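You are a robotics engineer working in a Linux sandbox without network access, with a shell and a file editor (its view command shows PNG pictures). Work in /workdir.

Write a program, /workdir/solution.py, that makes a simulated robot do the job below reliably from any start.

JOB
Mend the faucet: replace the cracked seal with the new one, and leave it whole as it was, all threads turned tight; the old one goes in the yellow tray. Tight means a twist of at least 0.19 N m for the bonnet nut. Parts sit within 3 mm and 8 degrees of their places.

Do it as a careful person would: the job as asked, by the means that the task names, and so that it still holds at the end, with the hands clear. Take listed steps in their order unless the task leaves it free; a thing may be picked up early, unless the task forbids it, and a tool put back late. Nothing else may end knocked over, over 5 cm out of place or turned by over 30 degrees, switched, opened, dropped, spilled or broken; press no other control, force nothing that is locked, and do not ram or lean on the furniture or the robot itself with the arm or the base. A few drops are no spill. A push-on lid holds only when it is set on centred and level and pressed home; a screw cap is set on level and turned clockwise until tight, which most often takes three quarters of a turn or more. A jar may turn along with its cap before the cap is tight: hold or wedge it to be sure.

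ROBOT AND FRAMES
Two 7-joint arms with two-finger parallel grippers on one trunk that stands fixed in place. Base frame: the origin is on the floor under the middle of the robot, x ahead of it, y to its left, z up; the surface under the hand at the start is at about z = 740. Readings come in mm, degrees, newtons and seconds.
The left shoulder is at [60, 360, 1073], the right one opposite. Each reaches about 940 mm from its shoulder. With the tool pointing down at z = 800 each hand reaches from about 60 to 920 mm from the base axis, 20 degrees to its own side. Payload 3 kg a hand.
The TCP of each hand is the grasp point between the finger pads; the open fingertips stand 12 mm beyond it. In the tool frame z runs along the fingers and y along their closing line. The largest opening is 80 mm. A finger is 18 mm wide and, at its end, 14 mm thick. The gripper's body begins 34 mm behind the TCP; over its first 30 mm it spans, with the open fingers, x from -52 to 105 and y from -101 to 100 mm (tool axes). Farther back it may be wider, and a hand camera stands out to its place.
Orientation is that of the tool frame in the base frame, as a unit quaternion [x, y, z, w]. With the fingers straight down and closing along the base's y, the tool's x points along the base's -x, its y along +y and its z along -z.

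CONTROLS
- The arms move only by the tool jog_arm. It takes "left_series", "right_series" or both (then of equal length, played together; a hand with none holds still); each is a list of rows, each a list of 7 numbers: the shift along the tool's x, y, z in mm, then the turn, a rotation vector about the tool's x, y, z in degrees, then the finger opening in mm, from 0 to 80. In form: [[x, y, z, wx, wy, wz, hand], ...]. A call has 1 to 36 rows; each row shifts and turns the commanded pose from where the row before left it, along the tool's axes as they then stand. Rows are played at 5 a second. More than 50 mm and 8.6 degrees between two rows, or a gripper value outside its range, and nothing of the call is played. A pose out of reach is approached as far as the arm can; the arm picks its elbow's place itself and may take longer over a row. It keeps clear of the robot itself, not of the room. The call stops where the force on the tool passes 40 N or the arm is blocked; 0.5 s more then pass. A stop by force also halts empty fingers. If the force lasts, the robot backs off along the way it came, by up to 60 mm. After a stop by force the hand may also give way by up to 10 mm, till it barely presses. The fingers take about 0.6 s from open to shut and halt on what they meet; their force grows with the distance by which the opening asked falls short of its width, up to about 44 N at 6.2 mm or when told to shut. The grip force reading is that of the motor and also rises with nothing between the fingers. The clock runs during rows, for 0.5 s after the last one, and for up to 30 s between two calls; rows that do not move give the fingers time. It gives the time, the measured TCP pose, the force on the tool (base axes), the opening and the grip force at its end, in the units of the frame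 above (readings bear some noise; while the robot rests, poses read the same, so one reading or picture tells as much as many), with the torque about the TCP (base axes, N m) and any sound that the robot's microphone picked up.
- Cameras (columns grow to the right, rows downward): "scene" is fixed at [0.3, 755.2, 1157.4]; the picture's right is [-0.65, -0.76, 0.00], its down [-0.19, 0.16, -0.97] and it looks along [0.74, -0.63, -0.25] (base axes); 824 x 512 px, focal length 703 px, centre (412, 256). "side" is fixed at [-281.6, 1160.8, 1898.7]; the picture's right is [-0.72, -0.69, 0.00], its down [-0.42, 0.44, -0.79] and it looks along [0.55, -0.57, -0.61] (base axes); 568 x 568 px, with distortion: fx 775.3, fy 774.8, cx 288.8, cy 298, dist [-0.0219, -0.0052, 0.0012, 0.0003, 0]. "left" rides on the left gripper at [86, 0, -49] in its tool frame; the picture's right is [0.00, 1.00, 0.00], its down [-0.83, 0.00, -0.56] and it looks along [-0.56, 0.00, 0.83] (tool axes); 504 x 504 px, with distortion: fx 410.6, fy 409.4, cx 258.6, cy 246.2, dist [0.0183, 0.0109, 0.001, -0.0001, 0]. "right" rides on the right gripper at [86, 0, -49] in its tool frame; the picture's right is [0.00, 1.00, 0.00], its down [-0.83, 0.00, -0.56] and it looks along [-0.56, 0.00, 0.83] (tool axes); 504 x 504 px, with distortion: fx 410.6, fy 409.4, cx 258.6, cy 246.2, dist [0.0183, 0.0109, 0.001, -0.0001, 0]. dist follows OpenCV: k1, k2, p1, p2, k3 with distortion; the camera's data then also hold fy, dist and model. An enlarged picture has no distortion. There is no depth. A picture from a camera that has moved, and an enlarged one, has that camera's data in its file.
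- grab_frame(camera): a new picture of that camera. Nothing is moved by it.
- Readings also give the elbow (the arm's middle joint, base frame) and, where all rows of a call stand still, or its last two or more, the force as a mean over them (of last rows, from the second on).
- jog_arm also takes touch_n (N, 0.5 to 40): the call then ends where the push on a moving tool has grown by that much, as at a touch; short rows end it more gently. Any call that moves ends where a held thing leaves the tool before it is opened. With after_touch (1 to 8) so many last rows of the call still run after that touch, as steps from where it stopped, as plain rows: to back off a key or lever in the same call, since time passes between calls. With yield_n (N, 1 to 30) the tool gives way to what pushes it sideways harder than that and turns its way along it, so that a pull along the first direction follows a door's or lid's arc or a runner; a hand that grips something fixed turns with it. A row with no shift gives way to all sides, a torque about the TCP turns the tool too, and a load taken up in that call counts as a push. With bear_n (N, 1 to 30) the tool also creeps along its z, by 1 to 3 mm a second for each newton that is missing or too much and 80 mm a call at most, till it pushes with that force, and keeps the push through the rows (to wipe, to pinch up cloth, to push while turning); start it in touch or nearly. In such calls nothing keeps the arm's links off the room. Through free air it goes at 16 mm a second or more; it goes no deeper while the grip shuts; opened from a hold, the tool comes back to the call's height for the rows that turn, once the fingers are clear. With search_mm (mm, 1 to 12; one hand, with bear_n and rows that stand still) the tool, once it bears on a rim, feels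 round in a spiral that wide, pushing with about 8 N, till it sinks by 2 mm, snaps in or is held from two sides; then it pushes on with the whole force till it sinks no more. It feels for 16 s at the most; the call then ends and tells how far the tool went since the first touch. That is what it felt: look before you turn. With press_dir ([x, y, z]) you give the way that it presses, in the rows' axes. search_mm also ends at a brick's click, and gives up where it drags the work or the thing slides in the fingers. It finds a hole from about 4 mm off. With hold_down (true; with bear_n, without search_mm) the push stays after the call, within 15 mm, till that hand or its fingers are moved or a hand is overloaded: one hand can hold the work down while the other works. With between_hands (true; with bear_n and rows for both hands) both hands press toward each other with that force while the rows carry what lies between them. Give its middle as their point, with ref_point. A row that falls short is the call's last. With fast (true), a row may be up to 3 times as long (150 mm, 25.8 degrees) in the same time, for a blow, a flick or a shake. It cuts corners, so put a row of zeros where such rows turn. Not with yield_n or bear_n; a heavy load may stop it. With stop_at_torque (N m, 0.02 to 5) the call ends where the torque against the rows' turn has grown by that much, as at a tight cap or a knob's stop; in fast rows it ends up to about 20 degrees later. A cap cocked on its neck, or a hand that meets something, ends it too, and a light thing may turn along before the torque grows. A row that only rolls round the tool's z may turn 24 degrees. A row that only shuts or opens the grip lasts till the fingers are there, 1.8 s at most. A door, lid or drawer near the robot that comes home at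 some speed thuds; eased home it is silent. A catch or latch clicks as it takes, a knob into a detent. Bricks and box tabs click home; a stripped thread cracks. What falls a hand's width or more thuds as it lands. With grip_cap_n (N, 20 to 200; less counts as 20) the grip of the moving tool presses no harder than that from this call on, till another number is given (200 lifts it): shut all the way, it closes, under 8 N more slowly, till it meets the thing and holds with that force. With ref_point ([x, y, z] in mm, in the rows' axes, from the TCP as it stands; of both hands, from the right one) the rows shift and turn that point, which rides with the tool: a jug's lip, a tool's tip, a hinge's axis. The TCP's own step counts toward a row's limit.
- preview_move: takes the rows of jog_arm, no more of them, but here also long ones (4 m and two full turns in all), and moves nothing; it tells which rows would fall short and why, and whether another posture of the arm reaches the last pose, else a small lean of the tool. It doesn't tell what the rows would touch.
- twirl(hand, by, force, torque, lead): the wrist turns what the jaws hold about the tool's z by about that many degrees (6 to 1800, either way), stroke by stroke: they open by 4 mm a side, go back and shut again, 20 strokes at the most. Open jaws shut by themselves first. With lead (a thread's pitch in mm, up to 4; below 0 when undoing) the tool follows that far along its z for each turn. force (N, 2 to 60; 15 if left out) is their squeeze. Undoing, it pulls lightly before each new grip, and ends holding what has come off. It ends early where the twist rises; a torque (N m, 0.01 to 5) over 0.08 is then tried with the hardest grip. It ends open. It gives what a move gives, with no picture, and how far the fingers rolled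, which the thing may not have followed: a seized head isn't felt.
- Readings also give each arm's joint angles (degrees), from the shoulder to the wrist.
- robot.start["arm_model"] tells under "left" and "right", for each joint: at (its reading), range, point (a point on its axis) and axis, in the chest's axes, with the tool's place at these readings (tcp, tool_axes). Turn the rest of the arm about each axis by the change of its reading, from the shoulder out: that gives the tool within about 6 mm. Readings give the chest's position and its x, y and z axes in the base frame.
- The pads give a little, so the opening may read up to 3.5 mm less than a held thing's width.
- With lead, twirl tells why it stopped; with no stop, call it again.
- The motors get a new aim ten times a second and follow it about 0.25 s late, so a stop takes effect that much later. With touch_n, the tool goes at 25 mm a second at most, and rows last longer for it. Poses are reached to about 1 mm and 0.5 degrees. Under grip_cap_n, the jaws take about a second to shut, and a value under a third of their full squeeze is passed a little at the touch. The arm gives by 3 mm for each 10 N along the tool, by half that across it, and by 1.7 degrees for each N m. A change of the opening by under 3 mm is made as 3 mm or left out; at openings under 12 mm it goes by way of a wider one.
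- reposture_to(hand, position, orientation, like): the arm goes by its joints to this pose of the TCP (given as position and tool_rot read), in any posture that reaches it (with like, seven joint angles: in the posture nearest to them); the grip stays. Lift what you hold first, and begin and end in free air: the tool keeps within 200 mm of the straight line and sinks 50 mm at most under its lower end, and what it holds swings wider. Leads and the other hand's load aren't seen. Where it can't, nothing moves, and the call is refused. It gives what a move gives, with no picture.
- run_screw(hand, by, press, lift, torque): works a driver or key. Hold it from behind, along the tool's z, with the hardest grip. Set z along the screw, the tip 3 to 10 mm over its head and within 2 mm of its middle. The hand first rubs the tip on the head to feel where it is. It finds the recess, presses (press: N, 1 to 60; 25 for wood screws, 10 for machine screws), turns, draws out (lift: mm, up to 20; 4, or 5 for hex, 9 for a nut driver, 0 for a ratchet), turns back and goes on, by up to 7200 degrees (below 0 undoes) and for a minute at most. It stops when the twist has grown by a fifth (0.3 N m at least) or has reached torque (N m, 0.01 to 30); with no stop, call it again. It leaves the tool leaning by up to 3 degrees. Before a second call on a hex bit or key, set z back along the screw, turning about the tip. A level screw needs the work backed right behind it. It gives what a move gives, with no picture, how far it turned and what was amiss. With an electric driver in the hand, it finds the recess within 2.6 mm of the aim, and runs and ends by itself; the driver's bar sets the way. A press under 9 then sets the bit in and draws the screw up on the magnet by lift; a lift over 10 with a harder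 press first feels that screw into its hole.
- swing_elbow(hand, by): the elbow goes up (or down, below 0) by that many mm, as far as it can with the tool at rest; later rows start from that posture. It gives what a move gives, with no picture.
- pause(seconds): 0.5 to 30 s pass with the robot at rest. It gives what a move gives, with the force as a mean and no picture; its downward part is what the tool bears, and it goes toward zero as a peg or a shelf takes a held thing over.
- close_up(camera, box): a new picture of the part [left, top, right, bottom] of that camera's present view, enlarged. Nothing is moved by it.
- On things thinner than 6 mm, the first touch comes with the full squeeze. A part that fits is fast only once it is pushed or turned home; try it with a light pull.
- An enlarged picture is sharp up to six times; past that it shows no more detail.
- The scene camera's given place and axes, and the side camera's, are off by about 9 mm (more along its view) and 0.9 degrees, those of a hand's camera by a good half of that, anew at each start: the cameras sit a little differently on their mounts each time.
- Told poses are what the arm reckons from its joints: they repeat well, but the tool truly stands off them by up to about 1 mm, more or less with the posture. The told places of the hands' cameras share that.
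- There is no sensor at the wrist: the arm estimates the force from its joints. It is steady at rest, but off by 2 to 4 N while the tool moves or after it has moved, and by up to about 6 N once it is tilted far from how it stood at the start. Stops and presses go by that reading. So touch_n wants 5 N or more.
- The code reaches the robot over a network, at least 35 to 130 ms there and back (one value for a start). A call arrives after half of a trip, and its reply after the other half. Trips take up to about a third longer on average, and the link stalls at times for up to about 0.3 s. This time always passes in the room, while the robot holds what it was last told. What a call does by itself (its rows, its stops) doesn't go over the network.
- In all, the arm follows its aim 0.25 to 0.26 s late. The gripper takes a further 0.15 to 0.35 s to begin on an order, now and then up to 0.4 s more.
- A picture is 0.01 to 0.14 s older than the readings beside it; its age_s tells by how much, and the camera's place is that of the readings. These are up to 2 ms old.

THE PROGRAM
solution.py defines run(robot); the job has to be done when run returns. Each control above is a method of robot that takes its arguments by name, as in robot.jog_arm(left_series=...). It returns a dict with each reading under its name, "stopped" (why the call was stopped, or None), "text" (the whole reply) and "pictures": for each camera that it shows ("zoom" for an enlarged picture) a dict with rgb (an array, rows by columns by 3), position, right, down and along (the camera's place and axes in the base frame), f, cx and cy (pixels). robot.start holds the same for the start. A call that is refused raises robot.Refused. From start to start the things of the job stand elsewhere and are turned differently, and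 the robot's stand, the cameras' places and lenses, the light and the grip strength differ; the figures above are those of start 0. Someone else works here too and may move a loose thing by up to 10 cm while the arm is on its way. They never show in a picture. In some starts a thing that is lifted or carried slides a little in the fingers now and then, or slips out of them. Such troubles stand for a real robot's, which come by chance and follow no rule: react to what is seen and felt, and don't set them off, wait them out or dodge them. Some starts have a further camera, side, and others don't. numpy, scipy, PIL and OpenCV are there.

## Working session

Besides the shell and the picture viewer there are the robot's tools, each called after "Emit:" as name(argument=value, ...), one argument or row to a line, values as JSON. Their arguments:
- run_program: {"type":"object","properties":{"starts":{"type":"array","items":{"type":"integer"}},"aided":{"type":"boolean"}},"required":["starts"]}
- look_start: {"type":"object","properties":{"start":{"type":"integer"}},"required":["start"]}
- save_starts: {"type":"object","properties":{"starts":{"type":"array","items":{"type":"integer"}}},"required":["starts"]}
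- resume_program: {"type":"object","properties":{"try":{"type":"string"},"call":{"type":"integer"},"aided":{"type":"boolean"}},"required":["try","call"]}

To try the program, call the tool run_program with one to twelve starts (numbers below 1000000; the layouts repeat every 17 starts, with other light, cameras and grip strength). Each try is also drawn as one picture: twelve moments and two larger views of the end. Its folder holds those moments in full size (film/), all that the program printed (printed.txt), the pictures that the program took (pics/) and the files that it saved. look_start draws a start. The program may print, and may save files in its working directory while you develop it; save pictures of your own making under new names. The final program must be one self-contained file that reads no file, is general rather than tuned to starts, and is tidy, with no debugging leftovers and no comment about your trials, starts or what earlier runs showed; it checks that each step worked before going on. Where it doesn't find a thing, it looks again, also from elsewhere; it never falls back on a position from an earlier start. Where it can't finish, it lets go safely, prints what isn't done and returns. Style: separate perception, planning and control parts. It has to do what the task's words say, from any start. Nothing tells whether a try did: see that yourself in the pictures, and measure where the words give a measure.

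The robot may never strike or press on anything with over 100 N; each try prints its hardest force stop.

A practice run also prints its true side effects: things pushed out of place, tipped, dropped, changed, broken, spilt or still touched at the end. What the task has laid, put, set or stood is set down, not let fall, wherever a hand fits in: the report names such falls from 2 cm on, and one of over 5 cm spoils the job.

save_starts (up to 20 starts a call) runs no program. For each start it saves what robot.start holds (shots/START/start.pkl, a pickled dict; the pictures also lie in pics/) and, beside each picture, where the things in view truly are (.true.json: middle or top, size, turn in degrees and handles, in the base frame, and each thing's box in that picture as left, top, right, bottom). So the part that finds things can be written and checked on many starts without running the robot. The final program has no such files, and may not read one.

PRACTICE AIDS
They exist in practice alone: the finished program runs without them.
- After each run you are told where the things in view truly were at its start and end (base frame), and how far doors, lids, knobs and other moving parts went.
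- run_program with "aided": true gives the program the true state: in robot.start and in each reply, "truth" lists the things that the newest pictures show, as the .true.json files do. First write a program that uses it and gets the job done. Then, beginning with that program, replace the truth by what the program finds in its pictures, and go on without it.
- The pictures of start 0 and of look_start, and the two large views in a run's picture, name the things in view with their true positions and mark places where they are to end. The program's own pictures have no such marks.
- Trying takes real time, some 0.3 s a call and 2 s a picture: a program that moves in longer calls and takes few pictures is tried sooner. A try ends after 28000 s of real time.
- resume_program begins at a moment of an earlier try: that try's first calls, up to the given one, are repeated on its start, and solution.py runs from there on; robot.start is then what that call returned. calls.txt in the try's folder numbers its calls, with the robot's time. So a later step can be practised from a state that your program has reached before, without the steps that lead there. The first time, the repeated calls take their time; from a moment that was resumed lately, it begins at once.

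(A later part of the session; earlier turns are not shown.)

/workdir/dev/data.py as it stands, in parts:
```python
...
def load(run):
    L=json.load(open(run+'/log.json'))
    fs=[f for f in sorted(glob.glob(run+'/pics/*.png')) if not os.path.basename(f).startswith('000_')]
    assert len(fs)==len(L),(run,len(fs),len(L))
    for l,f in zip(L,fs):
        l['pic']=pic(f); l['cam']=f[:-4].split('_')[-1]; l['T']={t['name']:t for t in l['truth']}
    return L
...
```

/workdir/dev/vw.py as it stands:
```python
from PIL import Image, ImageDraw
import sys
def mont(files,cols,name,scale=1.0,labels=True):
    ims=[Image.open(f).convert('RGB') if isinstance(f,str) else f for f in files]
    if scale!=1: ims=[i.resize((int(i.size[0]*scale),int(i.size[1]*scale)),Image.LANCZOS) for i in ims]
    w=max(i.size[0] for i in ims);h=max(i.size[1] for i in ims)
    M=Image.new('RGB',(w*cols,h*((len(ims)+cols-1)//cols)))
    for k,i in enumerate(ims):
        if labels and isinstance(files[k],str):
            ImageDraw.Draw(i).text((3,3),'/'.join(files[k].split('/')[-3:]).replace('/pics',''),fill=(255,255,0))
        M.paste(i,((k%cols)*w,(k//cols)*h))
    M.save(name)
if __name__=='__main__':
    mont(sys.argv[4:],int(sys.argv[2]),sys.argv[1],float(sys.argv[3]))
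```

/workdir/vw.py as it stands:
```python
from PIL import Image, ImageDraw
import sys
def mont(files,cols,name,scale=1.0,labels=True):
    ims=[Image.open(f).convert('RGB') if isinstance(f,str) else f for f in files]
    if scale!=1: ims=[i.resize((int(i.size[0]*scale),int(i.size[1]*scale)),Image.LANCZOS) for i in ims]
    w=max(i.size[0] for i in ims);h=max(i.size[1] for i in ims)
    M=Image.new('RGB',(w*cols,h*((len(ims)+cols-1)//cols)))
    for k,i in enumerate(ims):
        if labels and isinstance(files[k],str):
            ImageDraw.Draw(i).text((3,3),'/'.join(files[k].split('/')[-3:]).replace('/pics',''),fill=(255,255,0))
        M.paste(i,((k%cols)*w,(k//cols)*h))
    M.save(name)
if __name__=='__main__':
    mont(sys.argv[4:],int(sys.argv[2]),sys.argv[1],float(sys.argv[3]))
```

```bash
cd /workdir; cat src/20_things.py src/30_perception.py
```

```text
# -------------------------------------------------------------------- things
# Each shape stands on z = 0 with its axis along z; the faucet's spout and lever point along x.

def seal(colour):
    holes = [spot(x, y, z, width) for z in (0, 9.2)
             for x, y, width in ((0, 11, 5.7), (0, -11, 5.7), (8.5, 0, 7.5), (-8.5, 0, 7.5))]
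    return Shape(rod(0, 9.2, 34.1, colour), *holes)


def ring(foot):
    return [rod(foot, foot + 8.3, 34.6, "red"), spot(0, 0, foot, 22.3), spot(0, 0, foot + 8.3, 22.3)]


def stand(side):
    """Half of the faucet's stand and body: a leg, a foot, a hose, a pin and a port."""
    tip, cuff = (33 * side, -145, 6.5), (30 * side, -129, 6.5)
    return [block((44.3 * side, 49.5 * side), (-44.7, 44.7), (0, 42), "navy"),
            block((49.5 * side, 76 * side), (-44.7, 44.7), (0, 4.3), "navy"),
            rod((12 * side, -35, 12), cuff, 10, "grey", sides=16),
            rod(cuff, tip, 13, "red" if side > 0 else "blue", sides=16),
            rod((0, 11 * side, 116), (0, 11 * side, 130.5), 5, "brass", sides=20),
            spot(7.7 * side, 0, 116, 6.8)]


BODY = Shape(block((-44.3, 44.3), (-44.7, 44.7), (37, 42), "navy"), *stand(1), *stand(-1),
             rod(42, 44.3, 62, None), rod(42, 97.6, 55, "chrome"), rod(97.6, 116, 39, "brass"),
             rod((20, 0, 74), (180, 0, 104), 20.3, "chrome", sides=20),
             rod((178, 0, 68), (178, 0, 108), 22, None, sides=20))
CARTRIDGE = Shape(rod(0, 7.8, 35, None), rod(7.8, 31.4, 35, "grey"), rod(31.4, 40.8, 21.7, "grey"),
                  block((-4.4, 4.4), (-4.4, 4.4), (40.8, 69), "brass"))
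RINGED_CARTRIDGE = Shape(*CARTRIDGE.solids, *ring(31.4))
NUT = Shape(rod(0, 63.7, 48.1, "brass", sides=12), rod(63.7, 65, 48.1, "brass", 46.2, sides=12),
            spot(0, 0, 65, 23.8, sides=12), spot(0, 0, 0, 41, sides=12))
SLEEVE = Shape(rod(0, 72.3, 56.1, "chrome"), rod(72.3, 78.4, 56.1, "chrome", 46.1),
               rod(78.4, 80.3, 46.1, "chrome", 21), spot(0, 0, 80.3, 20.5), spot(0, 0, 0, 51))
HANDLE = Shape(rod(0, 20.1, 39.2, "chrome"), rod(20.1, 24.2, 39.2, "chrome", 30.1),
               Solid([(x, y, top - down) for x, top in ((10, 20.9), (91.7, 35.9))
                      for y in (-8, 8) for down in (0, 5.8)], "chrome"),
               spot(0, 5, 24.2, 5.4, "red"), spot(0, -5, 24.2, 5.4, "blue"))
TRAY = Shape(block((-62, 62), (-47, 47), (0, 4), "brass"),
             *[block((62 * s, 65 * s), (-50, 50), (0, 25), "brass") for s in (1, -1)],
             *[block((-62, 62), (47 * s, 50 * s), (0, 25), "brass") for s in (1, -1)])
LEAFLET = Shape(Solid([(x + back, y, z) for x, z in ((-96, 0), (45, 265))
                       for y in (-210, 210) for back in (0, 4)], "grey"),
                block((-92, 96), (-210, 210), (0, 2), "grey"), berth=10)

# The gripper in its tool frame, and the wrist with x toward the forearm.
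FINGER = Shape(block((-9, 9), (0, 14), (-12, 12), None),
               Solid([(x, y, z) for x in (-10, 10) for y, z in ((1, -12), (15, -5), (1, -36), (27, -36))], None))
HAND = Shape(block((-21, 21), (-101, 101), (-105, -34), None), block((-53, -21), (-20, 20), (-105, -55), None),
             Solid([(x, y, z) for x, z in ((105, -56), (91, -35), (69, -50), (90, -78), (20, -115), (20, -85))
                    for y in (-14, 14)], None),
             rod(-105, -260, 90, None, sides=12))
WRIST = Shape(rod((0, -95, 0), (0, 95, 0), 108, None, sides=12))
FOREARM = Shape(rod(0, 300, 110, None, sides=12))


def fingers(pose, gap):
    return [(FINGER, pose @ upright((0, side * gap / 2, 0), 90 - side * 90)) for side in (1, -1)]


class Thing:
    """Something in the room: its shape, the colour to find it by, and its pose once that is known.
    rests are the turns that lay it in the ways it may lie; it looks alike every period degrees."""

    def __init__(self, name, shape, colour, period=360, rests=((0, 0, 0),)):
        self.name, self.shape, self.colour, self.period, self.rests = name, shape, colour, period, rests
        self.pose = None

    @property
    def middle(self):
        return self.pose.carry(self.shape.middle)


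class Part(Thing):
    """A part of the faucet. seat is the height of its foot when fitted; grip and waist are the
    heights on it where the fingers take it standing and lying, and width is its width there."""

    def __init__(self, name, shape, colour, period, rests, seat, grip, waist, width):
        super().__init__(name, shape, colour, period, rests)
        self.seat, self.grip, self.waist, self.width = Pose(UP * seat), grip, waist, width


class Bench:
    """What is known of the table and of all that stands on it."""

    def __init__(self):
        standing, lying, inverted = (0, 0, 0), (0, 90, 0), (180, 0, 0)
        any_way = (standing, lying, inverted)
        self.faucet = Thing("faucet", BODY, "navy")
        self.tray = Thing("tray", TRAY, "brass", 180)
        self.leaflet = Thing("leaflet", LEAFLET, "grey")
        self.old_seal = Part("cracked seal", seal("brown"), "brown", 180, [standing], 116, 14, 4.6, 34)
        self.new_seal = Part("new seal", seal("blue"), "blue", 180, [standing], 116, 14, 4.6, 34)
        self.cartridge = Part("cartridge", RINGED_CARTRIDGE, "brass", 90, [standing, lying], 125, 38, 20, 35)
        self.ring = Part("ring", Shape(*ring(0)), "red", 0, [standing], 156.4, 13.5, 4, 34.6)
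        self.nut = Part("nut", NUT, "brass", 30, any_way, 104, 59, 47, 48)
        self.sleeve = Part("sleeve", SLEEVE, "grey", 0, any_way, 98, 75.5, 63, 56)
        on_edge = [turn_vector(turn((0, 7, 0)) @ turn((angle, 0, 0))) for angle in (90, -90)]
        self.handle = Part("handle", HANDLE, "grey", 360,
                           [standing, *on_edge, turn_vector(turn((0, -6, 0)) @ turn(inverted))], 181, 15, 12, 39)
        self.parts = [self.old_seal, self.new_seal, self.cartridge, self.ring, self.nut, self.sleeve, self.handle]
        self.bounds, self.walls = None, []

    def known(self, but=None):
        """The shape and pose of everything whose place is known."""
        things = [self.faucet, self.tray, self.leaflet, *self.parts]
        return self.walls + [(thing.shape, thing.pose) for thing in things
                             if thing.pose is not None and thing is not but]


# ---------------------------------------------------------------- perception

# Each colour's range of greenness and of warmth: log ratios, which shadows leave alone.
COLOURS = {
    "table": ((0.085, 0.4), (-0.3, 0.35)),
    "grey": ((-0.15, 0.07), (-0.3, 0.35)),
    "navy": ((-0.15, 0.15), (-1.0, -0.15)),
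    "blue": ((-0.2, 0.8), (-4.0, -0.6)),
    "red": ((-3.0, -0.3), (0.4, 4.0)),
    "brown": ((-0.3, 0.08), (0.35, 1.3)),
    "brass": ((0.12, 2.0), (0.6, 4.0)),
}
SHADES = {**{name: name for name in COLOURS}, "chrome": "grey"}


class View:
    """One picture freed of distortion, its camera's pose, and the fingers that stand in it."""

    def __init__(self, picture, mount=Pose(), fingers=()):
        self.focus = np.array([picture["f"], picture.get("fy", picture["f"])])
        self.centre = np.array([picture["cx"], picture["cy"]])
        axes = np.transpose([picture["right"], picture["down"], picture["along"]])
        self.told = Pose(picture["position"], Rotation.from_matrix(axes).as_matrix())
        self.camera, self.fingers = self.told @ mount, list(fingers)
        lens = np.eye(3)
        lens[[0, 1], [0, 1]], lens[:2, 2] = self.focus, self.centre
        rgb = cv2.undistort(np.float32(picture["rgb"]), lens, np.array(picture.get("dist", [0.0] * 5)))
        self.size = np.array(rgb.shape[1::-1])
        self.image = cv2.GaussianBlur(np.log(rgb + 30), (0, 0), 0.8)
        red, green, blue = cv2.split(np.log(cv2.GaussianBlur(rgb, (0, 0), 1.5) + 4))
        self.tints = np.dstack([green - (red + blue) / 2, red - blue])
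        self.colours = {name: self.likeness(*ranges) for name, ranges in COLOURS.items()}

    def likeness(self, greenness, warmth):
        """For each pixel, from 1 (well within these ranges) to -1."""
        low, high = np.transpose([greenness, warmth])
        within = np.minimum(self.tints - low, high - self.tints) / (0.02, 0.08)
        return np.float32(within.min(2).clip(-1, 1))

    def project(self, points):
        """The pixels of points, and how many pixels a millimetre spans there."""
        local = self.camera.local(points)
        depth = np.maximum(local[..., 2], 1e-3)
        return local[..., :2] / depth[..., None] * self.focus + self.centre, self.focus[0] / depth

    def holds(self, pixels):
        return ((pixels > 5) & (pixels < self.size - 6)).all(-1)

    def cover(self, corners):
        """The pixels that a convex solid with these corners covers, and a few more round them."""
        ahead = self.camera.local(corners)[:, 2] - 15
        front, back = corners[ahead > 0], corners[ahead <= 0]
        share = ahead[ahead > 0, None] / (ahead[ahead > 0, None] - ahead[ahead <= 0])
        cuts = front[:, None] + share[..., None] * (back - front[:, None])
        mask = np.zeros(self.size[::-1], np.uint8)
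        if len(front):
            hull = cv2.convexHull(np.int32(self.project(np.vstack([front, *cuts]))[0]))
            cv2.polylines(cv2.fillConvexPoly(mask, hull, 1), [hull], True, 1, 9)
        return mask > 0

    def nearest(self, things, rays):
        """How far each ray runs till it meets a finger or one of the placed shapes."""
        runs = [shape.hit(pose, self.camera.p, rays)[0] for shape, pose in [*self.fingers, *things]]
        return np.min([np.full(len(rays), np.inf), *runs], axis=0)


def sample(image, pixels):
    pixels = np.float32(pixels)
    return cv2.remap(image, pixels[..., 0], pixels[..., 1], cv2.INTER_LINEAR, borderMode=cv2.BORDER_REPLICATE)


class Outline:
    """A shape's visible edges in a view, each point paired with the sharp edge nearest to it."""

    def __init__(self, view, shape, pose, others, reach):
        points, directions = shape.edges(pose, view.camera.p)
        sight = pose.carry(points) - view.camera.p
        pixels, scale = view.project(pose.carry(points))
        seen = view.holds(pixels)
        seen[seen] = (view.nearest([(shape, pose), *others], unit(sight[seen]))
                      > np.linalg.norm(sight[seen], axis=1) - 0.5)
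        self.view, self.points = view, points[seen]
        pixels, scale = pixels[seen], scale[seen]
        along = unit(view.project(pose.carry(self.points + directions[seen]))[0] - pixels)
        self.normals = along[:, ::-1] * (1, -1)
        self.targets, self.weights = pixels, np.zeros(len(pixels))
        if len(pixels):
            spread = np.maximum(reach * scale, 1.5)
            offsets, self.weights = self.search(pixels, along, spread)
            self.targets = pixels + self.normals * offsets[:, None]
        self.grain = np.maximum(0.15 * scale, 0.5)

    def search(self, pixels, along, spread):
        """Looks across the edges; a shadow's soft border is told from a thing's by its width."""
        half = int(min(2.5 * spread.max(), 50)) + 6
        steps = np.arange(-half, half + 1)
        across = pixels[:, None] + self.normals[:, None] * steps[:, None]
        profiles = np.mean([sample(self.view.image, across + along[:, None] * k) for k in (-2, 0, 2)], axis=0)
        slopes = np.gradient(profiles, axis=1)
        soft = cv2.GaussianBlur(slopes, (17, 1), 4.0)
        tint = slopes - slopes.mean(2, keepdims=True)
        strength = np.linalg.norm(slopes - soft + 1.5 * tint, axis=2) * ((slopes * (slopes - soft)).sum(2) > 0)
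        before, here, after = strength[:, :-2], strength[:, 1:-1], strength[:, 2:]
        merit = (here / (here + 0.04) * np.exp(-(steps[1:-1] / spread[:, None]) ** 2 / 2)
                 * (here >= before) * (here > after) * self.view.holds(across[:, 1:-1]))
        best = np.arange(len(pixels)), merit.argmax(1)
        before, here, after = before[best], here[best], after[best]
        finer = (after - before) / (2 * np.maximum(2 * here - before - after, 1e-6))
        return steps[1:-1][best[1]] + finer.clip(-1, 1), (merit[best] > 0) * here ** 2 / (here ** 2 + 0.025 ** 2)

    def misses(self, pose):
        pixels = self.view.project(pose.carry(self.points))[0]
        return ((pixels - self.targets) * self.normals).sum(1) / self.grain


def fit_outline(views, shape, pose, slack, others=(), reaches=(3.0, 2.0, 1.2, 0.8, 0.5)):
    """Draws a pose onto the edges in the views; slack is how far it may shift and turn.
    Returns the pose and the share of its edges that the pictures bear out."""
    pivot, slack, change = pose.carry(shape.middle), np.array(slack, float), np.zeros(6)

    def changed(by):
        return pose.turned(by[3:] * slack[3:], pivot).moved(by[:3] * slack[:3])

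    for reach in reaches:
        outlines = [Outline(view, shape, changed(change), others, reach) for view in views]
        trust = np.concatenate([outline.weights for outline in outlines])
        if len(trust) < 12:
            return pose, 0.0

        def misses(by):
            return np.concatenate([outline.misses(changed(by)) for outline in outlines])

        for _ in range(3):
            miss = misses(change)
            slopes = np.transpose([(misses(change + step) - miss) / 1e-3 for step in np.eye(6) * 1e-3])
            weights = 0.1 * trust / (1 + (miss / (3 * reach)) ** 2) ** 2
            change = change - np.linalg.solve(slopes.T * weights @ slopes + np.eye(6),
                                              slopes.T * weights @ miss + change)
    return changed(change), np.mean(trust * np.exp(-(misses(change) / 2.5) ** 2))


class Evidence:
    """A view's colours, less what the things already known account for."""

    def __init__(self, view, known):
        self.view, self.known = view, known
        maps = {name: image.copy() for name, image in view.colours.items()}
        for shape, pose in [*known, *view.fingers]:
            for solid in shape.solids:
                covered = view.cover(pose.carry(solid.corners))
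                names = [SHADES[solid.colour]] if solid.colour else ["grey", "navy", "brown"]
                for name in names + ["navy"] * (solid.colour == "chrome"):
                    np.maximum(maps["table"], view.colours[name], out=maps["table"], where=covered)
                    np.minimum(maps[name], 0, out=maps[name], where=covered)
        self.maps = np.pad([maps[name] for name in COLOURS], ((0, 0), (1, 1), (1, 1)))

    def at(self, points, colours):
        """How well each point shows the colour of that number; 0 outside the picture."""
        pixels = (self.view.project(points)[0] + 1.5).clip(0, self.view.size + 1).astype(int)
        return self.maps[colours, pixels[..., 1], pixels[..., 0]]

    def merit(self, shape, pose, shifts):
        """For each shift of the pose: does the shape show its colours, with the table's round it?"""
        eye, middle = self.view.camera.p, pose.carry(shape.middle)
        pixel, scale = self.view.project(middle)
        if scale > 20 or (np.abs(pixel - self.view.centre) > self.view.size / 2 + scale * shape.radius).any():
            return np.zeros(len(shifts))
        side = np.linspace(-1.25, 1.25, 36) * shape.radius
        sheet = np.stack([*np.meshgrid(side, side), np.zeros((36, 36))], -1).reshape(-1, 3)
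        rays = unit(Pose(middle, turn(swing(UP, unit(eye - middle)))).carry(sheet) - eye)
        runs, solids, normals = shape.hit(pose, eye, rays)
        inside = np.isfinite(runs)
        around = (cv2.dilate(np.uint8(inside.reshape(36, 36)), np.ones((5, 5))).ravel() > 0) & ~inside
        runs[~inside] = np.linalg.norm(middle - eye)
        colours = np.array([solid.colour or "" for solid in shape.solids])[solids]
        mirrored = rays[:, 2] - 2 * (rays * normals).sum(1) * normals[:, 2]
        inside &= (colours != "") & ((colours != "chrome") | (mirrored > 0.15))
        weights = 0.7 * inside / max(inside.sum(), 1) + 0.3 * around / max(around.sum(), 1)
        used = np.flatnonzero(weights)
        used = used[self.view.nearest(self.known, rays[used]) > runs[used] - 8]
        numbers = [list(COLOURS).index(SHADES[colours[i]] if inside[i] else "table") for i in used]
        points = eye + rays[used] * runs[used, None]
        return self.at(points + shifts[:, None], np.array(numbers, int)) @ weights[used]


def square(half, count):
    """A level grid of shifts."""
    side = np.linspace(-half, half, count)
    return np.array([(x, y, 0) for x in side for y in side])


def likely_places(evidence, colour, shape, bounds, count):
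    """The places on the table where the most of a colour is unaccounted for."""
    xs, ys = (np.arange(low, high, 5.0) for low, high in zip(*bounds))
    grid = np.stack(np.meshgrid(xs, ys, TABLE + min(shape.middle[2], 25), indexing="ij"), -1)[:, :, 0]
    shown = np.max([item.at(grid, list(COLOURS).index(colour)) for item in evidence], axis=0).clip(0)
    shown = cv2.GaussianBlur(shown, (0, 0), shape.radius / 15, borderType=cv2.BORDER_CONSTANT)
    places = []
    while len(places) < count and shown.max() > 0.08:
        places.append(grid.reshape(-1, 3)[shown.argmax()])
        shown[np.linalg.norm(grid - places[-1], axis=2) < 1.2 * shape.radius] = 0
    return places


def match_colours(evidence, shape, guesses, span, turn_span):
    """Slides and turns each guess to where the colours agree best; gives (merit, pose), best first."""
    def slid(pose, shifts):
        merit = sum(item.merit(shape, pose, shifts) for item in evidence)
        return merit.max(), pose.moved(shifts[merit.argmax()])

    def best_of(results, count):
        return sorted(results, key=lambda result: -result[0])[:count]

    results = best_of([slid(guess, square(span, 15)) for guess in guesses], 5)
    for share in (0.5, 0.25, 0.12):
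        angles = {-share * turn_span, 0.0, share * turn_span}
        results = [best_of([slid(pose.turned(UP * angle, pose.carry(shape.middle)), square(span * share / 2, 7))
                            for angle in angles], 1)[0] for _, pose in results]
    return best_of(results, 3)
```

```bash
cd /workdir; cat src/40_planning.py src/50_control.py
```

```text
# ------------------------------------------------------------------ planning

class Reach:
    """What one arm can reach without touching anything, and its ways between tool poses."""

    UPPER_ARM, FOREARM, STRETCH = 327.0, 393.0, 714.0

    def __init__(self, start, side):
        chest = Pose(start["chest position"], np.transpose(start["chest axes"]))
        self.shoulder = chest.carry(start["arm_model"][side]["point"][0])
        self.inward = 1.0 if side == "right" else -1.0

    def middle_heading(self, point):
        return bearing(point - self.shoulder) + 180 + 45 * self.inward

    def angles(self, pose):
        """The tool's heading, counted within the wrist's range, and its lean as a rotation vector."""
        lean, middle = swing(-UP, pose.R[:, 2]), self.middle_heading(pose.p)
        return middle + wrap(bearing(turn(-lean) @ pose.R[:, 0]) - middle), lean

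    def joints(self, pose):
        """The wrist's frame and the elbow's place, with the elbow up."""
        along, flange = pose.R[:, 2], pose.carry((0, 0, -207))
        elbow = self.shoulder
        for _ in range(2):
            across = unit(np.cross(along, elbow - flange))
            wrist = flange + 88 * np.cross(across, along)
            span = np.linalg.norm(wrist - self.shoulder)
            outward = unit(wrist - self.shoulder)
            out = min((span ** 2 + self.UPPER_ARM ** 2 - self.FOREARM ** 2) / (2 * span), self.UPPER_ARM)
            elbow = (self.shoulder + out * outward
                     + np.sqrt(max(self.UPPER_ARM ** 2 - out ** 2, 0)) * unit(UP - outward * outward[2]))
        return Pose(wrist, np.transpose([np.cross(across, along), across, along])), elbow

    def free(self, pose, gap, obstacles, load=(), margin=1.5):
        """Whether the arm reaches the pose, with itself and its load clear of the obstacles."""
        if (np.linalg.norm(pose.carry((0, 0, -207)) - self.shoulder) > self.STRETCH + 88
                or HAND.lowest(pose) < TABLE + 4):
            return False
        wrist, elbow = self.joints(pose)
        if (not 230 < np.linalg.norm(wrist.p - self.shoulder) < self.STRETCH
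                or abs(self.angles(pose)[0] - self.middle_heading(pose.p)) > 158):
            return False
        bulge = wrist @ Pose((0, 35 * self.inward, 0))
        limbs = [*fingers(pose, gap), (HAND, pose), (WRIST, bulge),
                 (FOREARM, Pose(bulge.p, turn(swing(UP, unit(elbow - bulge.p)))))]
        if min(shape.lowest(place) for shape, place in limbs) < TABLE + 1:
            return False
        limbs += [(shape, pose @ held) for shape, held in load]
        return not any(shape.meets(place, *obstacle, margin) for shape, place in limbs for obstacle in obstacles)

    def path(self, corners, step, turn_step=7.0):
        """Poses along straight legs through the corners, easing in and out of each leg."""
        poses = []
        for a, b in zip(corners, corners[1:]):
            (heading_a, lean_a), (heading_b, lean_b) = self.angles(a), self.angles(b)
            rows = max(np.linalg.norm(b.p - a.p) / step,
                       (abs(heading_b - heading_a) + np.linalg.norm(lean_b - lean_a)) / turn_step)
            shares = np.ones(int(np.ceil(rows + 1e-6)) + (rows > 1))
            shares[[0, -1]] = 0.5
            for s in np.cumsum(shares) / shares.sum():
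                level = tool_pose(a.p + s * (b.p - a.p), heading_a + s * (heading_b - heading_a))
                poses.append(level.turned(lean_a + s * (lean_b - lean_a)))
        return poses

    def route(self, start, goal, gap, obstacles, load=()):
        """The corners of a short, low way to the goal that keeps its distance; None if there is none."""
        @cache
        def leg(a, b):
            for pose in self.path([a, b], 16.0, 9.0)[::-1]:
                room = min(np.linalg.norm(pose.p - end.p) for end in (start, goal))
                if any(shape.lowest(pose @ held) < TABLE + min(room / 3, 15) - 2 for shape, held in load):
                    return False
                if not self.free(pose, gap, obstacles, load, min(room / 4 - 1, 15)):
                    return False
            return True

        def exits(end):
            backed = end @ Pose((0, 0, -70))
            return [[]] + [[end.raised(rise)] for rise in rises] + [[backed]] + [
                [backed, backed.raised(rise)] for rise in rises if end.R[2, 2] > -0.99]

        def length(corners):
            return np.linalg.norm(np.diff([corner.p for corner in corners], axis=0), axis=1).sum()

        rises = (20, 45, 75, 110, 150, 200, 260, 330)
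        arrivals = exits(goal)
        ways = [[start, *out, *into[::-1], goal] for out in exits(start) for into in arrivals]
        return next((way[1:] for way in sorted(ways, key=length) if all(map(leg, way, way[1:]))), None)


def viewpoint(target, heading, distance, lean=0.0):
    """The tool pose whose camera has the target in the middle of its picture."""
    pose = tool_pose(target, heading, lean)
    return pose.moved(-pose.R @ (np.array([86, 0, -49]) + distance * np.array([-0.56, 0, 0.83])))

# ------------------------------------------------------------------- control

class Trouble(Exception):
    """A step went otherwise than planned; looking again and retrying may mend it."""


class Arm:
    """One arm. It keeps the pose last commanded (aim) beside the measured one (pose)."""

    def __init__(self, robot, side):
        self.robot, self.side = robot, side
        self.reach = Reach(robot.start, side)
        self.gap = 80.0
        self.read(robot.start)
        self.aim = self.pose

    def read(self, reply):
        rotation = Rotation.from_quat(reply[self.side + "_tool_rot"]).as_matrix()
        self.pose = Pose(reply[self.side + "_position"], rotation)
        self.force = np.array(reply[self.side + "_ft_force"])
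        self.width = reply[self.side + "_finger_gap"]
        self.text = reply["text"]
        return reply["stopped"]

    def rows(self, poses):
        rows, last = [], self.aim
        for pose in poses:
            step = last.inverse() @ pose
            rows.append([*step.p.tolist(), *turn_vector(step.R).tolist(), float(self.gap)])
            last = pose
        return {self.side + "_series": rows}

    def play(self, poses, **options):
        """Goes through the poses, one row each; returns why it stopped early, if it did."""
        for first in range(0, len(poses), 36):
            part = poses[first:first + 36]
            stopped = self.read(self.robot.jog_arm(**self.rows(part), **options))
            if stopped:
                self.aim = self.pose
                return stopped
            self.aim = part[-1]
        return None

    def move(self, *goals, step=35.0):
        """Moves through free air, and lets the aim follow what the arm then measures."""
        poses = self.reach.path([self.aim, *goals], step)
        far = len(poses) * step > 80
        stopped = self.play(poses)
        if stopped:
            raise Trouble(stopped)
        miss = self.pose.p - self.aim.p
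        twist = turn_vector(self.pose.R @ self.aim.R.T)
        if np.linalg.norm(miss) > 6 or np.linalg.norm(twist) > 3:
            self.aim = self.pose
            raise Trouble("the arm fell short of its goal")
        self.aim = self.aim.turned(0.3 * twist).moved(miss * (0.8 if far else 0.3))

    def feel(self, goal, force, step=3.0):
        """Moves straight to the goal till it touches; returns whether it did."""
        stopped = self.play(self.reach.path([self.aim, goal], step), touch_n=force)
        if stopped and "left the tool" in stopped:
            raise Trouble(stopped)
        return bool(stopped)

    def grip(self, gap):
        """Drives the fingers to an opening and returns the one they come to."""
        self.gap = gap
        for _ in range(2):
            if not self.play([self.aim] * 2):
                break
        return self.width

    def twirl(self, **options):
        stopped = self.read(self.robot.twirl(hand=self.side, **options))
        self.aim, self.gap = self.pose, min(self.width, 80.0)
        return stopped or ""

    def can_reach(self, pose):
        reply = self.robot.preview_move(**self.rows(self.reach.path([self.aim, pose], 4000.0, 60.0)))
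        return "every row is in reach" in reply["text"]
```

```bash
cd /workdir; cat dev/x.sh dev/spy.py dev/data.py dev/lib.py dev/pr.sh; cat dev/stats_task.py; cat solution.py | tail -60
```

```text
#!/bin/bash
# exploration script on the src layers: stdin defines job(S)
cd /workdir; cat src/[1-5]*.py dev/spy.py - > solution.py

np.set_printoptions(precision=2, suppress=True, linewidth=200)
import json
TR={}
class Spy:
    """wraps robot: logs truth changes"""
    def __init__(s,robot):
        s.r=robot; s.start=robot.start; s.Refused=robot.Refused; s.n=0; s.log=[]; s.tag=''; s.last=robot.start
        for t in robot.start.get('truth',[]): TR[t['name']]=t
    def __getattr__(s,name):
        f=getattr(s.r,name)
        def g(**kw):
            res=f(**kw); s.n+=1
            if 'left_position' in res: s.last=res
            if 'heard' in res.get('text',''): print('  heard',s.n,[l for l in res['text'].split('\n') if 'heard' in l])
            for t in res.get('truth',[]): TR[t['name']]=t
            if res.get('pictures'):
                c=kw.get('camera'); c=c if c in('left','right') else 'left'
                s.log.append(dict(call=s.n,tag=s.tag,p=list(s.last[c+'_position']),R=Rotation.from_quat(s.last[c+'_tool_rot']).as_matrix().tolist(),gap=s.last[c+'_finger_gap'],truth=res.get('truth',[])))
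                json.dump(s.log,open('log.json','w'),default=float)
            return res
        return g
def run(robot):
    S=Spy(robot)
    try: job(S)
    except Trouble as e: print('EVENT TROUBLE',e,'call',S.n)
    print(' '*2500)
"""dataset loader (dev only)"""
import json,glob,os,re
import numpy as np
from PIL import Image
def pic(png):
    d=json.load(open(png[:-4]+'.json'))
    d['rgb']=np.array(Image.open(png).convert('RGB')); d['file']=png
    return d
def load(run):
    L=json.load(open(run+'/log.json'))
    fs=[f for f in sorted(glob.glob(run+'/pics/*.png')) if not os.path.basename(f).startswith('000_')]
    assert len(fs)==len(L),(run,len(fs),len(L))
    for l,f in zip(L,fs):
        l['pic']=pic(f); l['cam']=f[:-4].split('_')[-1]; l['T']={t['name']:t for t in l['truth']}
    return L
RUNS=sorted(glob.glob('/workdir/runs/034_start*'))
import sys; sys.path.insert(0,'/workdir/dev')
from data import *
import pickle,vw,time
for f in sorted(glob.glob('/workdir/src/[1-3]*.py')): exec(compile(open(f).read(),f,'exec'))
np.set_printoptions(precision=2, suppress=True, linewidth=200)
MOUNT=pickle.load(open('/workdir/dev/mounts.pkl','rb'))
def mount(r): x=MOUNT[r]; return Pose(x[:3],turn(x[3:]))
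def tool(l): return Pose(l['p'],l['R'])
def draw(view,things,others=(),zoom=2,crop=True,text=None):
    im=(255*((np.exp(view.image)-30).clip(0,255)/255)**0.65).astype(np.uint8)
    im=cv2.resize(im,None,fx=zoom,fy=zoom,interpolation=cv2.INTER_CUBIC); allp=[]
    for shape,pose in things:
        o=Outline(view,shape,pose,[t for t in things if t[0] is not shape]+list(others),0.5)
        px=view.project(pose.carry(o.points))[0]; m=np.abs(o.misses(pose)); allp.append(px)
        for p,w,k in zip(px,o.weights,m):
            q=(p+0.5)*zoom-0.5
            cv2.circle(im,(int(q[0]*8),int(q[1]*8)),6,(0,255,0) if w>0.4 and k<2.5 else (255,0,255),-1,cv2.LINE_AA,3)
    allp=np.vstack(allp) if allp else []
    if crop and len(allp):
        a=((allp.min(0)-12)*zoom).clip(0).astype(int); b=((allp.max(0)+12)*zoom).astype(int); im=im[a[1]:b[1],a[0]:b[0]]
    im=np.ascontiguousarray(im)
    if text: cv2.putText(im,text,(2,12),0,0.45,(255,255,0),1)
    return Image.fromarray(im)
def sheet(ims,name='a',width=1800):
    rows=[[]]; 
    for i in ims:
        if sum(k.size[0] for k in rows[-1])+i.size[0]>width: rows.append([])
        rows[-1].append(i)
    M=Image.new('RGB',(width,sum(max(k.size[1] for k in r) for r in rows if r))); y=0
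    for r in rows:
        x=0
        for k in r: M.paste(k,(x,y)); x+=k.size[0]
        if r: y+=max(k.size[1] for k in r)
    M.save(f'/workdir/v/{name}.png')
#!/bin/bash
cd /workdir; for d in $(ls -d runs/* | tail -${1:-1}); do echo "== $d $(tail -1 $d/calls.txt)"; grep -v '^\s*$' $d/printed.txt | cut -c1-${W:-200}; done

np.set_printoptions(precision=2, suppress=True, linewidth=200)
import json
TR={}
class Spy:
    """wraps robot: logs truth changes"""
    def __init__(s,robot):
        s.r=robot; s.start=robot.start; s.Refused=robot.Refused; s.held=None; s.rel=None; s.free={}; s.n=0; s.log=[]
        for t in robot.start['truth']: TR[t['name']]=t
    def __getattr__(s,name):
        f=getattr(s.r,name)
        def g(**kw):
            res=f(**kw); s.n+=1
            seen={t['name']:t for t in res.get('truth',[])}
            if 'left_position' in res:
                s.pose=Pose(res['left_position'],Rotation.from_quat(res['left_tool_rot']).as_matrix()); s.t=res['time_s']; s.gap=res['left_finger_gap']; s.gf=res['left_grip_force']
            if 'heard' in res.get('text',''): print('  heard',s.n,[l for l in res['text'].split('\n') if 'heard' in l])
            for n,t in seen.items():
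                if n!=s.held and n in TR and 'centre' in t and n in s.free and np.linalg.norm(np.array(t['centre'])-TR[n]['centre'])>4:
                    print('EVENT MOVED',n,'call',s.n,'t',s.t,TR[n]['centre'],TR[n]['yaw'],'->',t['centre'],t['yaw'],t['tilt'],'hand',s.pose.p)
                TR[n]=t
            if s.held in seen and 'left_position' in res:
                t=seen[s.held]; rel=np.r_[s.pose.local(t['centre']), t['yaw']-s.pose.heading, t['tilt']]
                if s.rel is None: s.rel=rel
                d=rel-s.rel; d[3]=wrap(d[3])
                if np.abs(d[:3]).max()>1.7 or np.abs(d[3:]).max()>1.9:
                    print('EVENT SLID',s.held,'call',s.n,'t',s.t,d,'at',s.pose.p,'gap',s.gap,s.gf,res['stopped']); s.rel=rel
            if res.get('pictures'):
                s.log.append(dict(call=s.n,tag=s.tag,p=s.pose.p.tolist(),R=s.pose.R.tolist(),gap=s.gap,held=s.held,truth=res['truth']))
                json.dump(s.log,open('log.json','w'))
            return res
        return g
def run(robot):
    S=Spy(robot)
    try: job(S)
    except Trouble as e:
        print('EVENT TROUBLE',e,S.held,'call',S.n,'t',S.t,S.pose.p); S.held=None
        S.pause(seconds=3); S.tag='after'; S.grab_frame(camera='scene'); A=Arm.last; A.aim=A.pose; A.gap=80; A.move(A.aim.at_height(1100),tool_pose([560,60,1150],180)); S.grab_frame(camera='left')
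        print('END',[(n,t.get('centre'),t.get('yaw'),t.get('tilt')) for n,t in TR.items() if t.get('tilt')])
    print(' '*2500)
def job(S):
    L=Arm.last=Arm(S,'left'); Rr=Arm(S,'right')
    S.free={n:1 for n in ('new seal','yellow tray','faucet leaflet')}
    def snap(tag,cam='left'):
        S.tag=tag; return S.grab_frame(camera=cam)
    F=np.array(TR['trim sleeve']['centre'][:2]); N=np.array(TR['new seal']['centre'][:2])
    Rr.move(tool_pose([560,-170,1200],180)); snap('survey','right')
    Rr.move(tool_pose([350,-450,1150],160))
    def T(xy,z,h=90): return tool_pose([xy[0],xy[1],z],h)
    L.move(T([560,60],1200,180)); snap('survey')
    for d,z,h in (((-20,0),1080,180),((0,0),990,180),((0,0),990,90),((0,0),990,0),((0,0),990,260),((-70,0),1060,90),((-30,60),1060,180)):
        L.move(T(F+d,z,h)); snap('cal')
    spots=[np.array(p) for p in [F+(-160,-130),F+(-160,10),F+(-160,150),F+(-160,290),F+(-290,10),F+(-290,150),F+(-290,-130),F+(-290,290)] if np.linalg.norm(N-p)>115]
    def grab(name,xy,z,h=90,gap=80,to=0,over=1000):
        L.gap=gap
        top=max(over,L.aim.p[2])
        L.move(L.aim.at_height(top),T(xy,top,h),T(xy,z+45,h)); r=snap('hover '+name)
        c=np.array(TR[name]['centre'][:2])
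        if name=='faucet handle': a=np.radians(TR[name]['yaw']); c=c+36*np.array([np.cos(a),np.sin(a)]); h=TR[name]['yaw']+180
        if np.linalg.norm(c-xy)>3:
            xy=c; L.move(T(xy,z+100,h),T(xy,z+45,h)); snap('hover '+name)
        L.move(T(xy,z,h),step=12); S.free.pop(name,0); w=L.grip(to); S.held=name; S.rel=None; snap('gripped '+name)
        print('grip',name,w,S.gf)
    def lift(z):
        z0=L.pose.p[2]
        for k in range(4):
            st=L.play(L.reach.path([L.aim,L.aim.raised(8 if k==0 else 2)],2))
            if L.aim.p[2]-L.pose.p[2]>2 or st: print('  pulling',S.held,L.pose.p[2]-z0,L.force,st)
            if L.pose.p[2]-z0>5: break
        L.move(L.aim.at_height(z),step=20)
    def park(xy,z):
        n=S.held
        L.move(T(xy,L.aim.p[2]),T(xy,z+12),step=25); snap('held '+n,'left'); snap('x','scene') if n not in [t['name'] for t in S.log[-1]['truth']] else 0
        L.feel(T(xy,z-6),6,2)
        S.held=None; L.grip(80); L.move(L.aim.raised(45)); snap('parked '+n); S.free[n]=1
        if TR[n]['foot_top_z'][0]>750: raise Trouble('HOOKED '+n)
    def fit(z0,z1,force=6,gap=80):
        n=S.held
        L.move(T(F,z0+10),T(F,z0+5),step=25); snap('held '+n)
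        L.move(T(F,z0+1),step=2); print('aligned',n,L.pose.p-[*F,z0+1],turn_vector(L.pose.R@T(F,0).R.T))
        t=L.feel(T(F,z1-2-force*.3),force)
        print('FIT',n,t,L.pose.p-[*F,z1],L.force,TR[n]['centre'],TR[n]['yaw'],TR[n]['tilt'])
        if L.pose.p[2]>z1+9 and n!='new seal': raise Trouble('not in')
        S.held=None
        if gap: L.aim=L.pose; L.grip(gap); L.move(L.aim.raised(45)); snap('fitted '+n); print('  after',TR[n]['centre'],TR[n]['yaw'],TR[n]['tilt'])
    grab('faucet handle',F,936); lift(965); park(spots[0],755)
    grab('trim sleeve',F,913.5); lift(1020); park(spots[2],815.5)
    grab('bonnet nut',F,903); S.held=None
    for k in range(3):
        s=L.twirl(by=-1800,force=30,lead=-1.5); print('twirl',s,L.pose.p,L.width,[l for l in L.text.split('\n') if 'rolled' in l])
        if 'off' in s: break
    L.grip(0); S.held='bonnet nut'; S.rel=None
    z=L.pose.p[2]-TR['bonnet nut']['foot_top_z'][0]+740
    lift(1005); park(spots[3],z)
    grab('faucet cartridge',F,903,gap=55); lift(925); park(spots[1],778)
    grab('cracked seal',F,870,gap=55); lift(900); park(spots[4] if len(spots)>4 else F+(-120,-260),754)
    t=TR['new seal']; N=np.array(t['centre'][:2]); h=wrap(t['yaw']-110,180)+110
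    if np.linalg.norm(N-[60,360])>790 or np.linalg.norm(N-F)<118:
        t=TR['cracked seal']; name='cracked seal'; N=np.array(t['centre'][:2]); h=90
    else: name='new seal'
    grab(name,N,753.5,h=h,gap=55,to=32 if name=='new seal' else 0); lift(900)
    fit(887,869.5,gap=55)
    if TR[name]['centre'][2]>862: raise Trouble('seal not seated')
    grab('faucet cartridge',TR['faucet cartridge']['centre'][:2],778,gap=55); lift(925)
    fit(911,903,gap=55)
    grab('bonnet nut',TR['bonnet nut']['centre'][:2],799); lift(1005)
    fit(995,905,gap=0)
    for k in range(3):
        s=L.twirl(by=1800,force=20,lead=1.5,torque=0.4); print('twirl',s,L.pose.p,L.width,[l for l in L.text.split('\n') if 'rolled' in l],TR['bonnet nut']['foot_top_z'],TR['bonnet nut']['yaw'])
        if s: break
    L.move(L.aim.raised(45)); L.move(T(F,L.aim.p[2])); snap('fitted bonnet nut')
    grab('trim sleeve',TR['trim sleeve']['centre'][:2],815.5); lift(1020)
    fit(1010,913.5,8)
    L.grip(30); L.feel(T(F,920),25,3); print('pressed',L.pose.p[2],TR['trim sleeve']['centre']); L.move(T(F,960)); snap('fitted trim sleeve')
    c=TR['faucet handle']; a=np.radians(c['yaw'])
    grab('faucet handle',c['centre'][:2]+36*np.array([np.cos(a),np.sin(a)]),755,h=c['yaw']+180); lift(965)
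    fit(950,936,10)
    print('DONE',S.t)
        return stopped or ""

    def can_reach(self, pose):
        reply = self.robot.preview_move(**self.rows(self.reach.path([self.aim, pose], 4000.0, 60.0)))
        return "every row is in reach" in reply["text"]


np.set_printoptions(precision=2, suppress=True, linewidth=200)
import json
TR={}
class Spy:
    """wraps robot: logs truth changes"""
    def __init__(s,robot):
        s.r=robot; s.start=robot.start; s.Refused=robot.Refused; s.n=0; s.log=[]; s.tag=''; s.last=robot.start
        for t in robot.start.get('truth',[]): TR[t['name']]=t
    def __getattr__(s,name):
        f=getattr(s.r,name)
        def g(**kw):
            res=f(**kw); s.n+=1
            if 'left_position' in res: s.last=res
            if 'heard' in res.get('text',''): print('  heard',s.n,[l for l in res['text'].split('\n') if 'heard' in l])
            for t in res.get('truth',[]): TR[t['name']]=t
            if res.get('pictures'):
                c=kw.get('camera'); c=c if c in('left','right') else 'left'
                s.log.append(dict(call=s.n,tag=s.tag,p=list(s.last[c+'_position']),R=Rotation.from_quat(s.last[c+'_tool_rot']).as_matrix().tolist(),gap=s.last[c+'_finger_gap'],truth=res.get('truth',[])))
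                json.dump(s.log,open('log.json','w'),default=float)
            return res
        return g
def run(robot):
    S=Spy(robot)
    try: job(S)
    except Trouble as e: print('EVENT TROUBLE',e,'call',S.n)
    print(' '*2500)
def job(S):
    L=Arm(S,'left'); R=Arm(S,'right')
    def snap(A,tag): S.tag=tag; S.grab_frame(camera=A.side)
    def mv(A,p,obs=[]):
        way=A.reach.route(A.aim,p,80,obs)
        try: A.move(*way)
        except Trouble as e:
            print('TROUBLE',e,p.p,A.pose.p,turn_vector(A.pose.R@p.R.T),S.last[A.side+'_joint angles'],S.last[A.side+'_elbow'],A.reach.joints(p)[1]); print(A.text[:300]); 
            try: A.move(p); print('second ok')
            except Trouble as e: print('again',e,A.pose.p)
    def go(A,p,tag,obs=[]):
        f=A.reach.free(p,80,obs); c=f and A.can_reach(p)
        if f!=c: print(A.side,tag,p.p,round(p.heading),f,c)
        if c: mv(A,p,obs); snap(A,tag)
    F=np.array([*TR['trim sleeve']['centre'][:2],880])
    obs=[(Shape(rod(0,225,60,None),block((-20,20),(0,200),(0,225),None)),Pose([*F[:2],740])),(Shape(block((60,300),(130,600),(0,265),None)),Pose([*F[:2],740]))]
    go(R,tool_pose([480,-330,1250],180,14),'survey')
    go(L,tool_pose([480,380,1250],180,14),'survey')
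    go(L,tool_pose([560,40,1250],180,14),'survey')
    mv(L,tool_pose([400,400,1200],180))
    b=bearing(R.reach.shoulder-F)
    for h,d in ((0,330),(60,300),(-60,300)): go(R,viewpoint(F,b+h,d),'cal',obs)
    mv(R,tool_pose([330,-480,1150],160),obs)
    b=bearing(L.reach.shoulder-F)
    for h,d in ((60,300),(0,220),(-60,260),(-120,220),(-170,220)): go(L,viewpoint(F,b+h,d),'cal',obs)
    L.move(tool_pose(F+(0,0,101),90)); snap(L,'hover')
    print(S.last['time_s'])
```

```bash
cd /workdir; ls runs/036_start18 runs/036_start18/pics; cat runs/036_start18/printed.txt; python3 -c "
import json
d=json.load(open('runs/036_start18/log.json'))
print(len(d)); print(d[0])
"; cat shots/0/pics/000_scene.true.json | head -120
```

```text
runs/036_start18:
calls.txt
film
film.png
log.json
pics
printed.txt
solution.py

runs/036_start18/pics:
000_left.json
000_left.png
000_right.json
000_right.png
000_scene.json
000_scene.png
000_side.json
000_side.png
003_right.json
003_right.png
006_left.json
006_left.png
010_left.json
010_left.png
015_right.json
015_right.png
018_right.json
018_right.png
022_right.json
022_right.png
027_left.json
027_left.png
030_left.json
030_left.png
034_left.json
034_left.png
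037_left.json
037_left.png
041_left.json
041_left.png
043_left.json
043_left.png
43.9
                                                                                                                                                                                                                                                                                                                                                                                                                                                                                                                                                                                                                                                                                                                                                                                                                                                                                                                                                                                                                                                                                                                                                                                                                                                                                                                                                                                                                                                                                                                                                                                                                                                                                                                                                                                                                                                                                                                                                                                                                                                                                                                                                                                                                                                                                                                                                                                                          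                                                                                                                                                                                          
12
{'call': 3, 'tag': 'survey', 'p': [480.1, -330.0, 1250.4], 'R': [[-0.9707362505146439, -0.002226459290171202, -0.2401378246253592], [-0.0017427939865612997, 0.9999960027660858, -0.002226459290171202], [0.24014182185927335, -0.0017427939865612997, -0.9707362505146439]], 'gap': 80.1, 'truth': [{'name': 'new seal', 'centre': [757.0, 20.0, 745.0], 'size': [34.0, 34.0, 9.0], 'yaw': 62.0, 'tilt': 0, 'foot_top_z': [741.0, 750.0]}, {'name': 'faucet handle', 'centre': [670.0, 57.0, 936.0], 'size': [112.0, 40.0, 35.0], 'yaw': -90.0, 'tilt': 4, 'foot_top_z': [914.0, 958.0]}, {'name': 'trim sleeve', 'centre': [670.0, 20.0, 879.0], 'size': [56.0, 56.0, 81.0], 'yaw': -90.0, 'tilt': 0, 'foot_top_z': [838.0, 919.0]}, {'name': 'scrap', 'top': [599.0, -276.0, 744.0], 'size': [124.0, 94.0], 'yaw': 130.0}, {'name': 'faucet leaflet', 'centre': [906.0, 277.0, 873.0], 'size': [420.0, 193.0, 265.0], 'yaw': -95.0, 'tilt': 0, 'foot_top_z': [740.0, 1005.0]}]}
{"time_s": 0.0, "things": [{"name": "new seal", "centre": [674.0, -53.0, 744.0], "size": [34.0, 34.0, 9.0], "yaw": -175.0, "tilt": 0, "foot_top_z": [740.0, 749.0], "box": [522, 342, 544, 355]}, {"name": "faucet handle", "centre": [670.0, 107.0, 936.0], "size": [112.0, 40.0, 35.0], "yaw": -90.0, "tilt": 4, "foot_top_z": [914.0, 958.0], "box": [430, 232, 498, 256]}, {"name": "trim sleeve", "centre": [670.0, 70.0, 879.0], "size": [56.0, 56.0, 81.0], "yaw": -90.0, "tilt": 0, "foot_top_z": [838.0, 919.0], "box": [462, 252, 504, 314]}, {"name": "scrap", "top": [900.0, -78.0, 744.0], "size": [124.0, 94.0], "yaw": -87.0}]}
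```

View /workdir/start0/pics/000_scene.png

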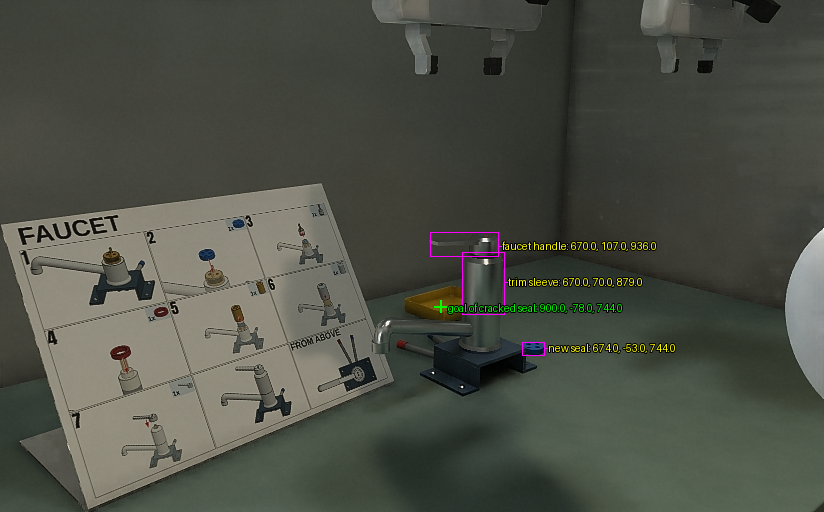

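```bash
cd /workdir; python3 vw.py v/a.png 4 0.9 $(ls runs/036_start18/pics/0[0-4][0-9]_[lr]*.png | grep -v 000_)
```

```text
(no output)
```

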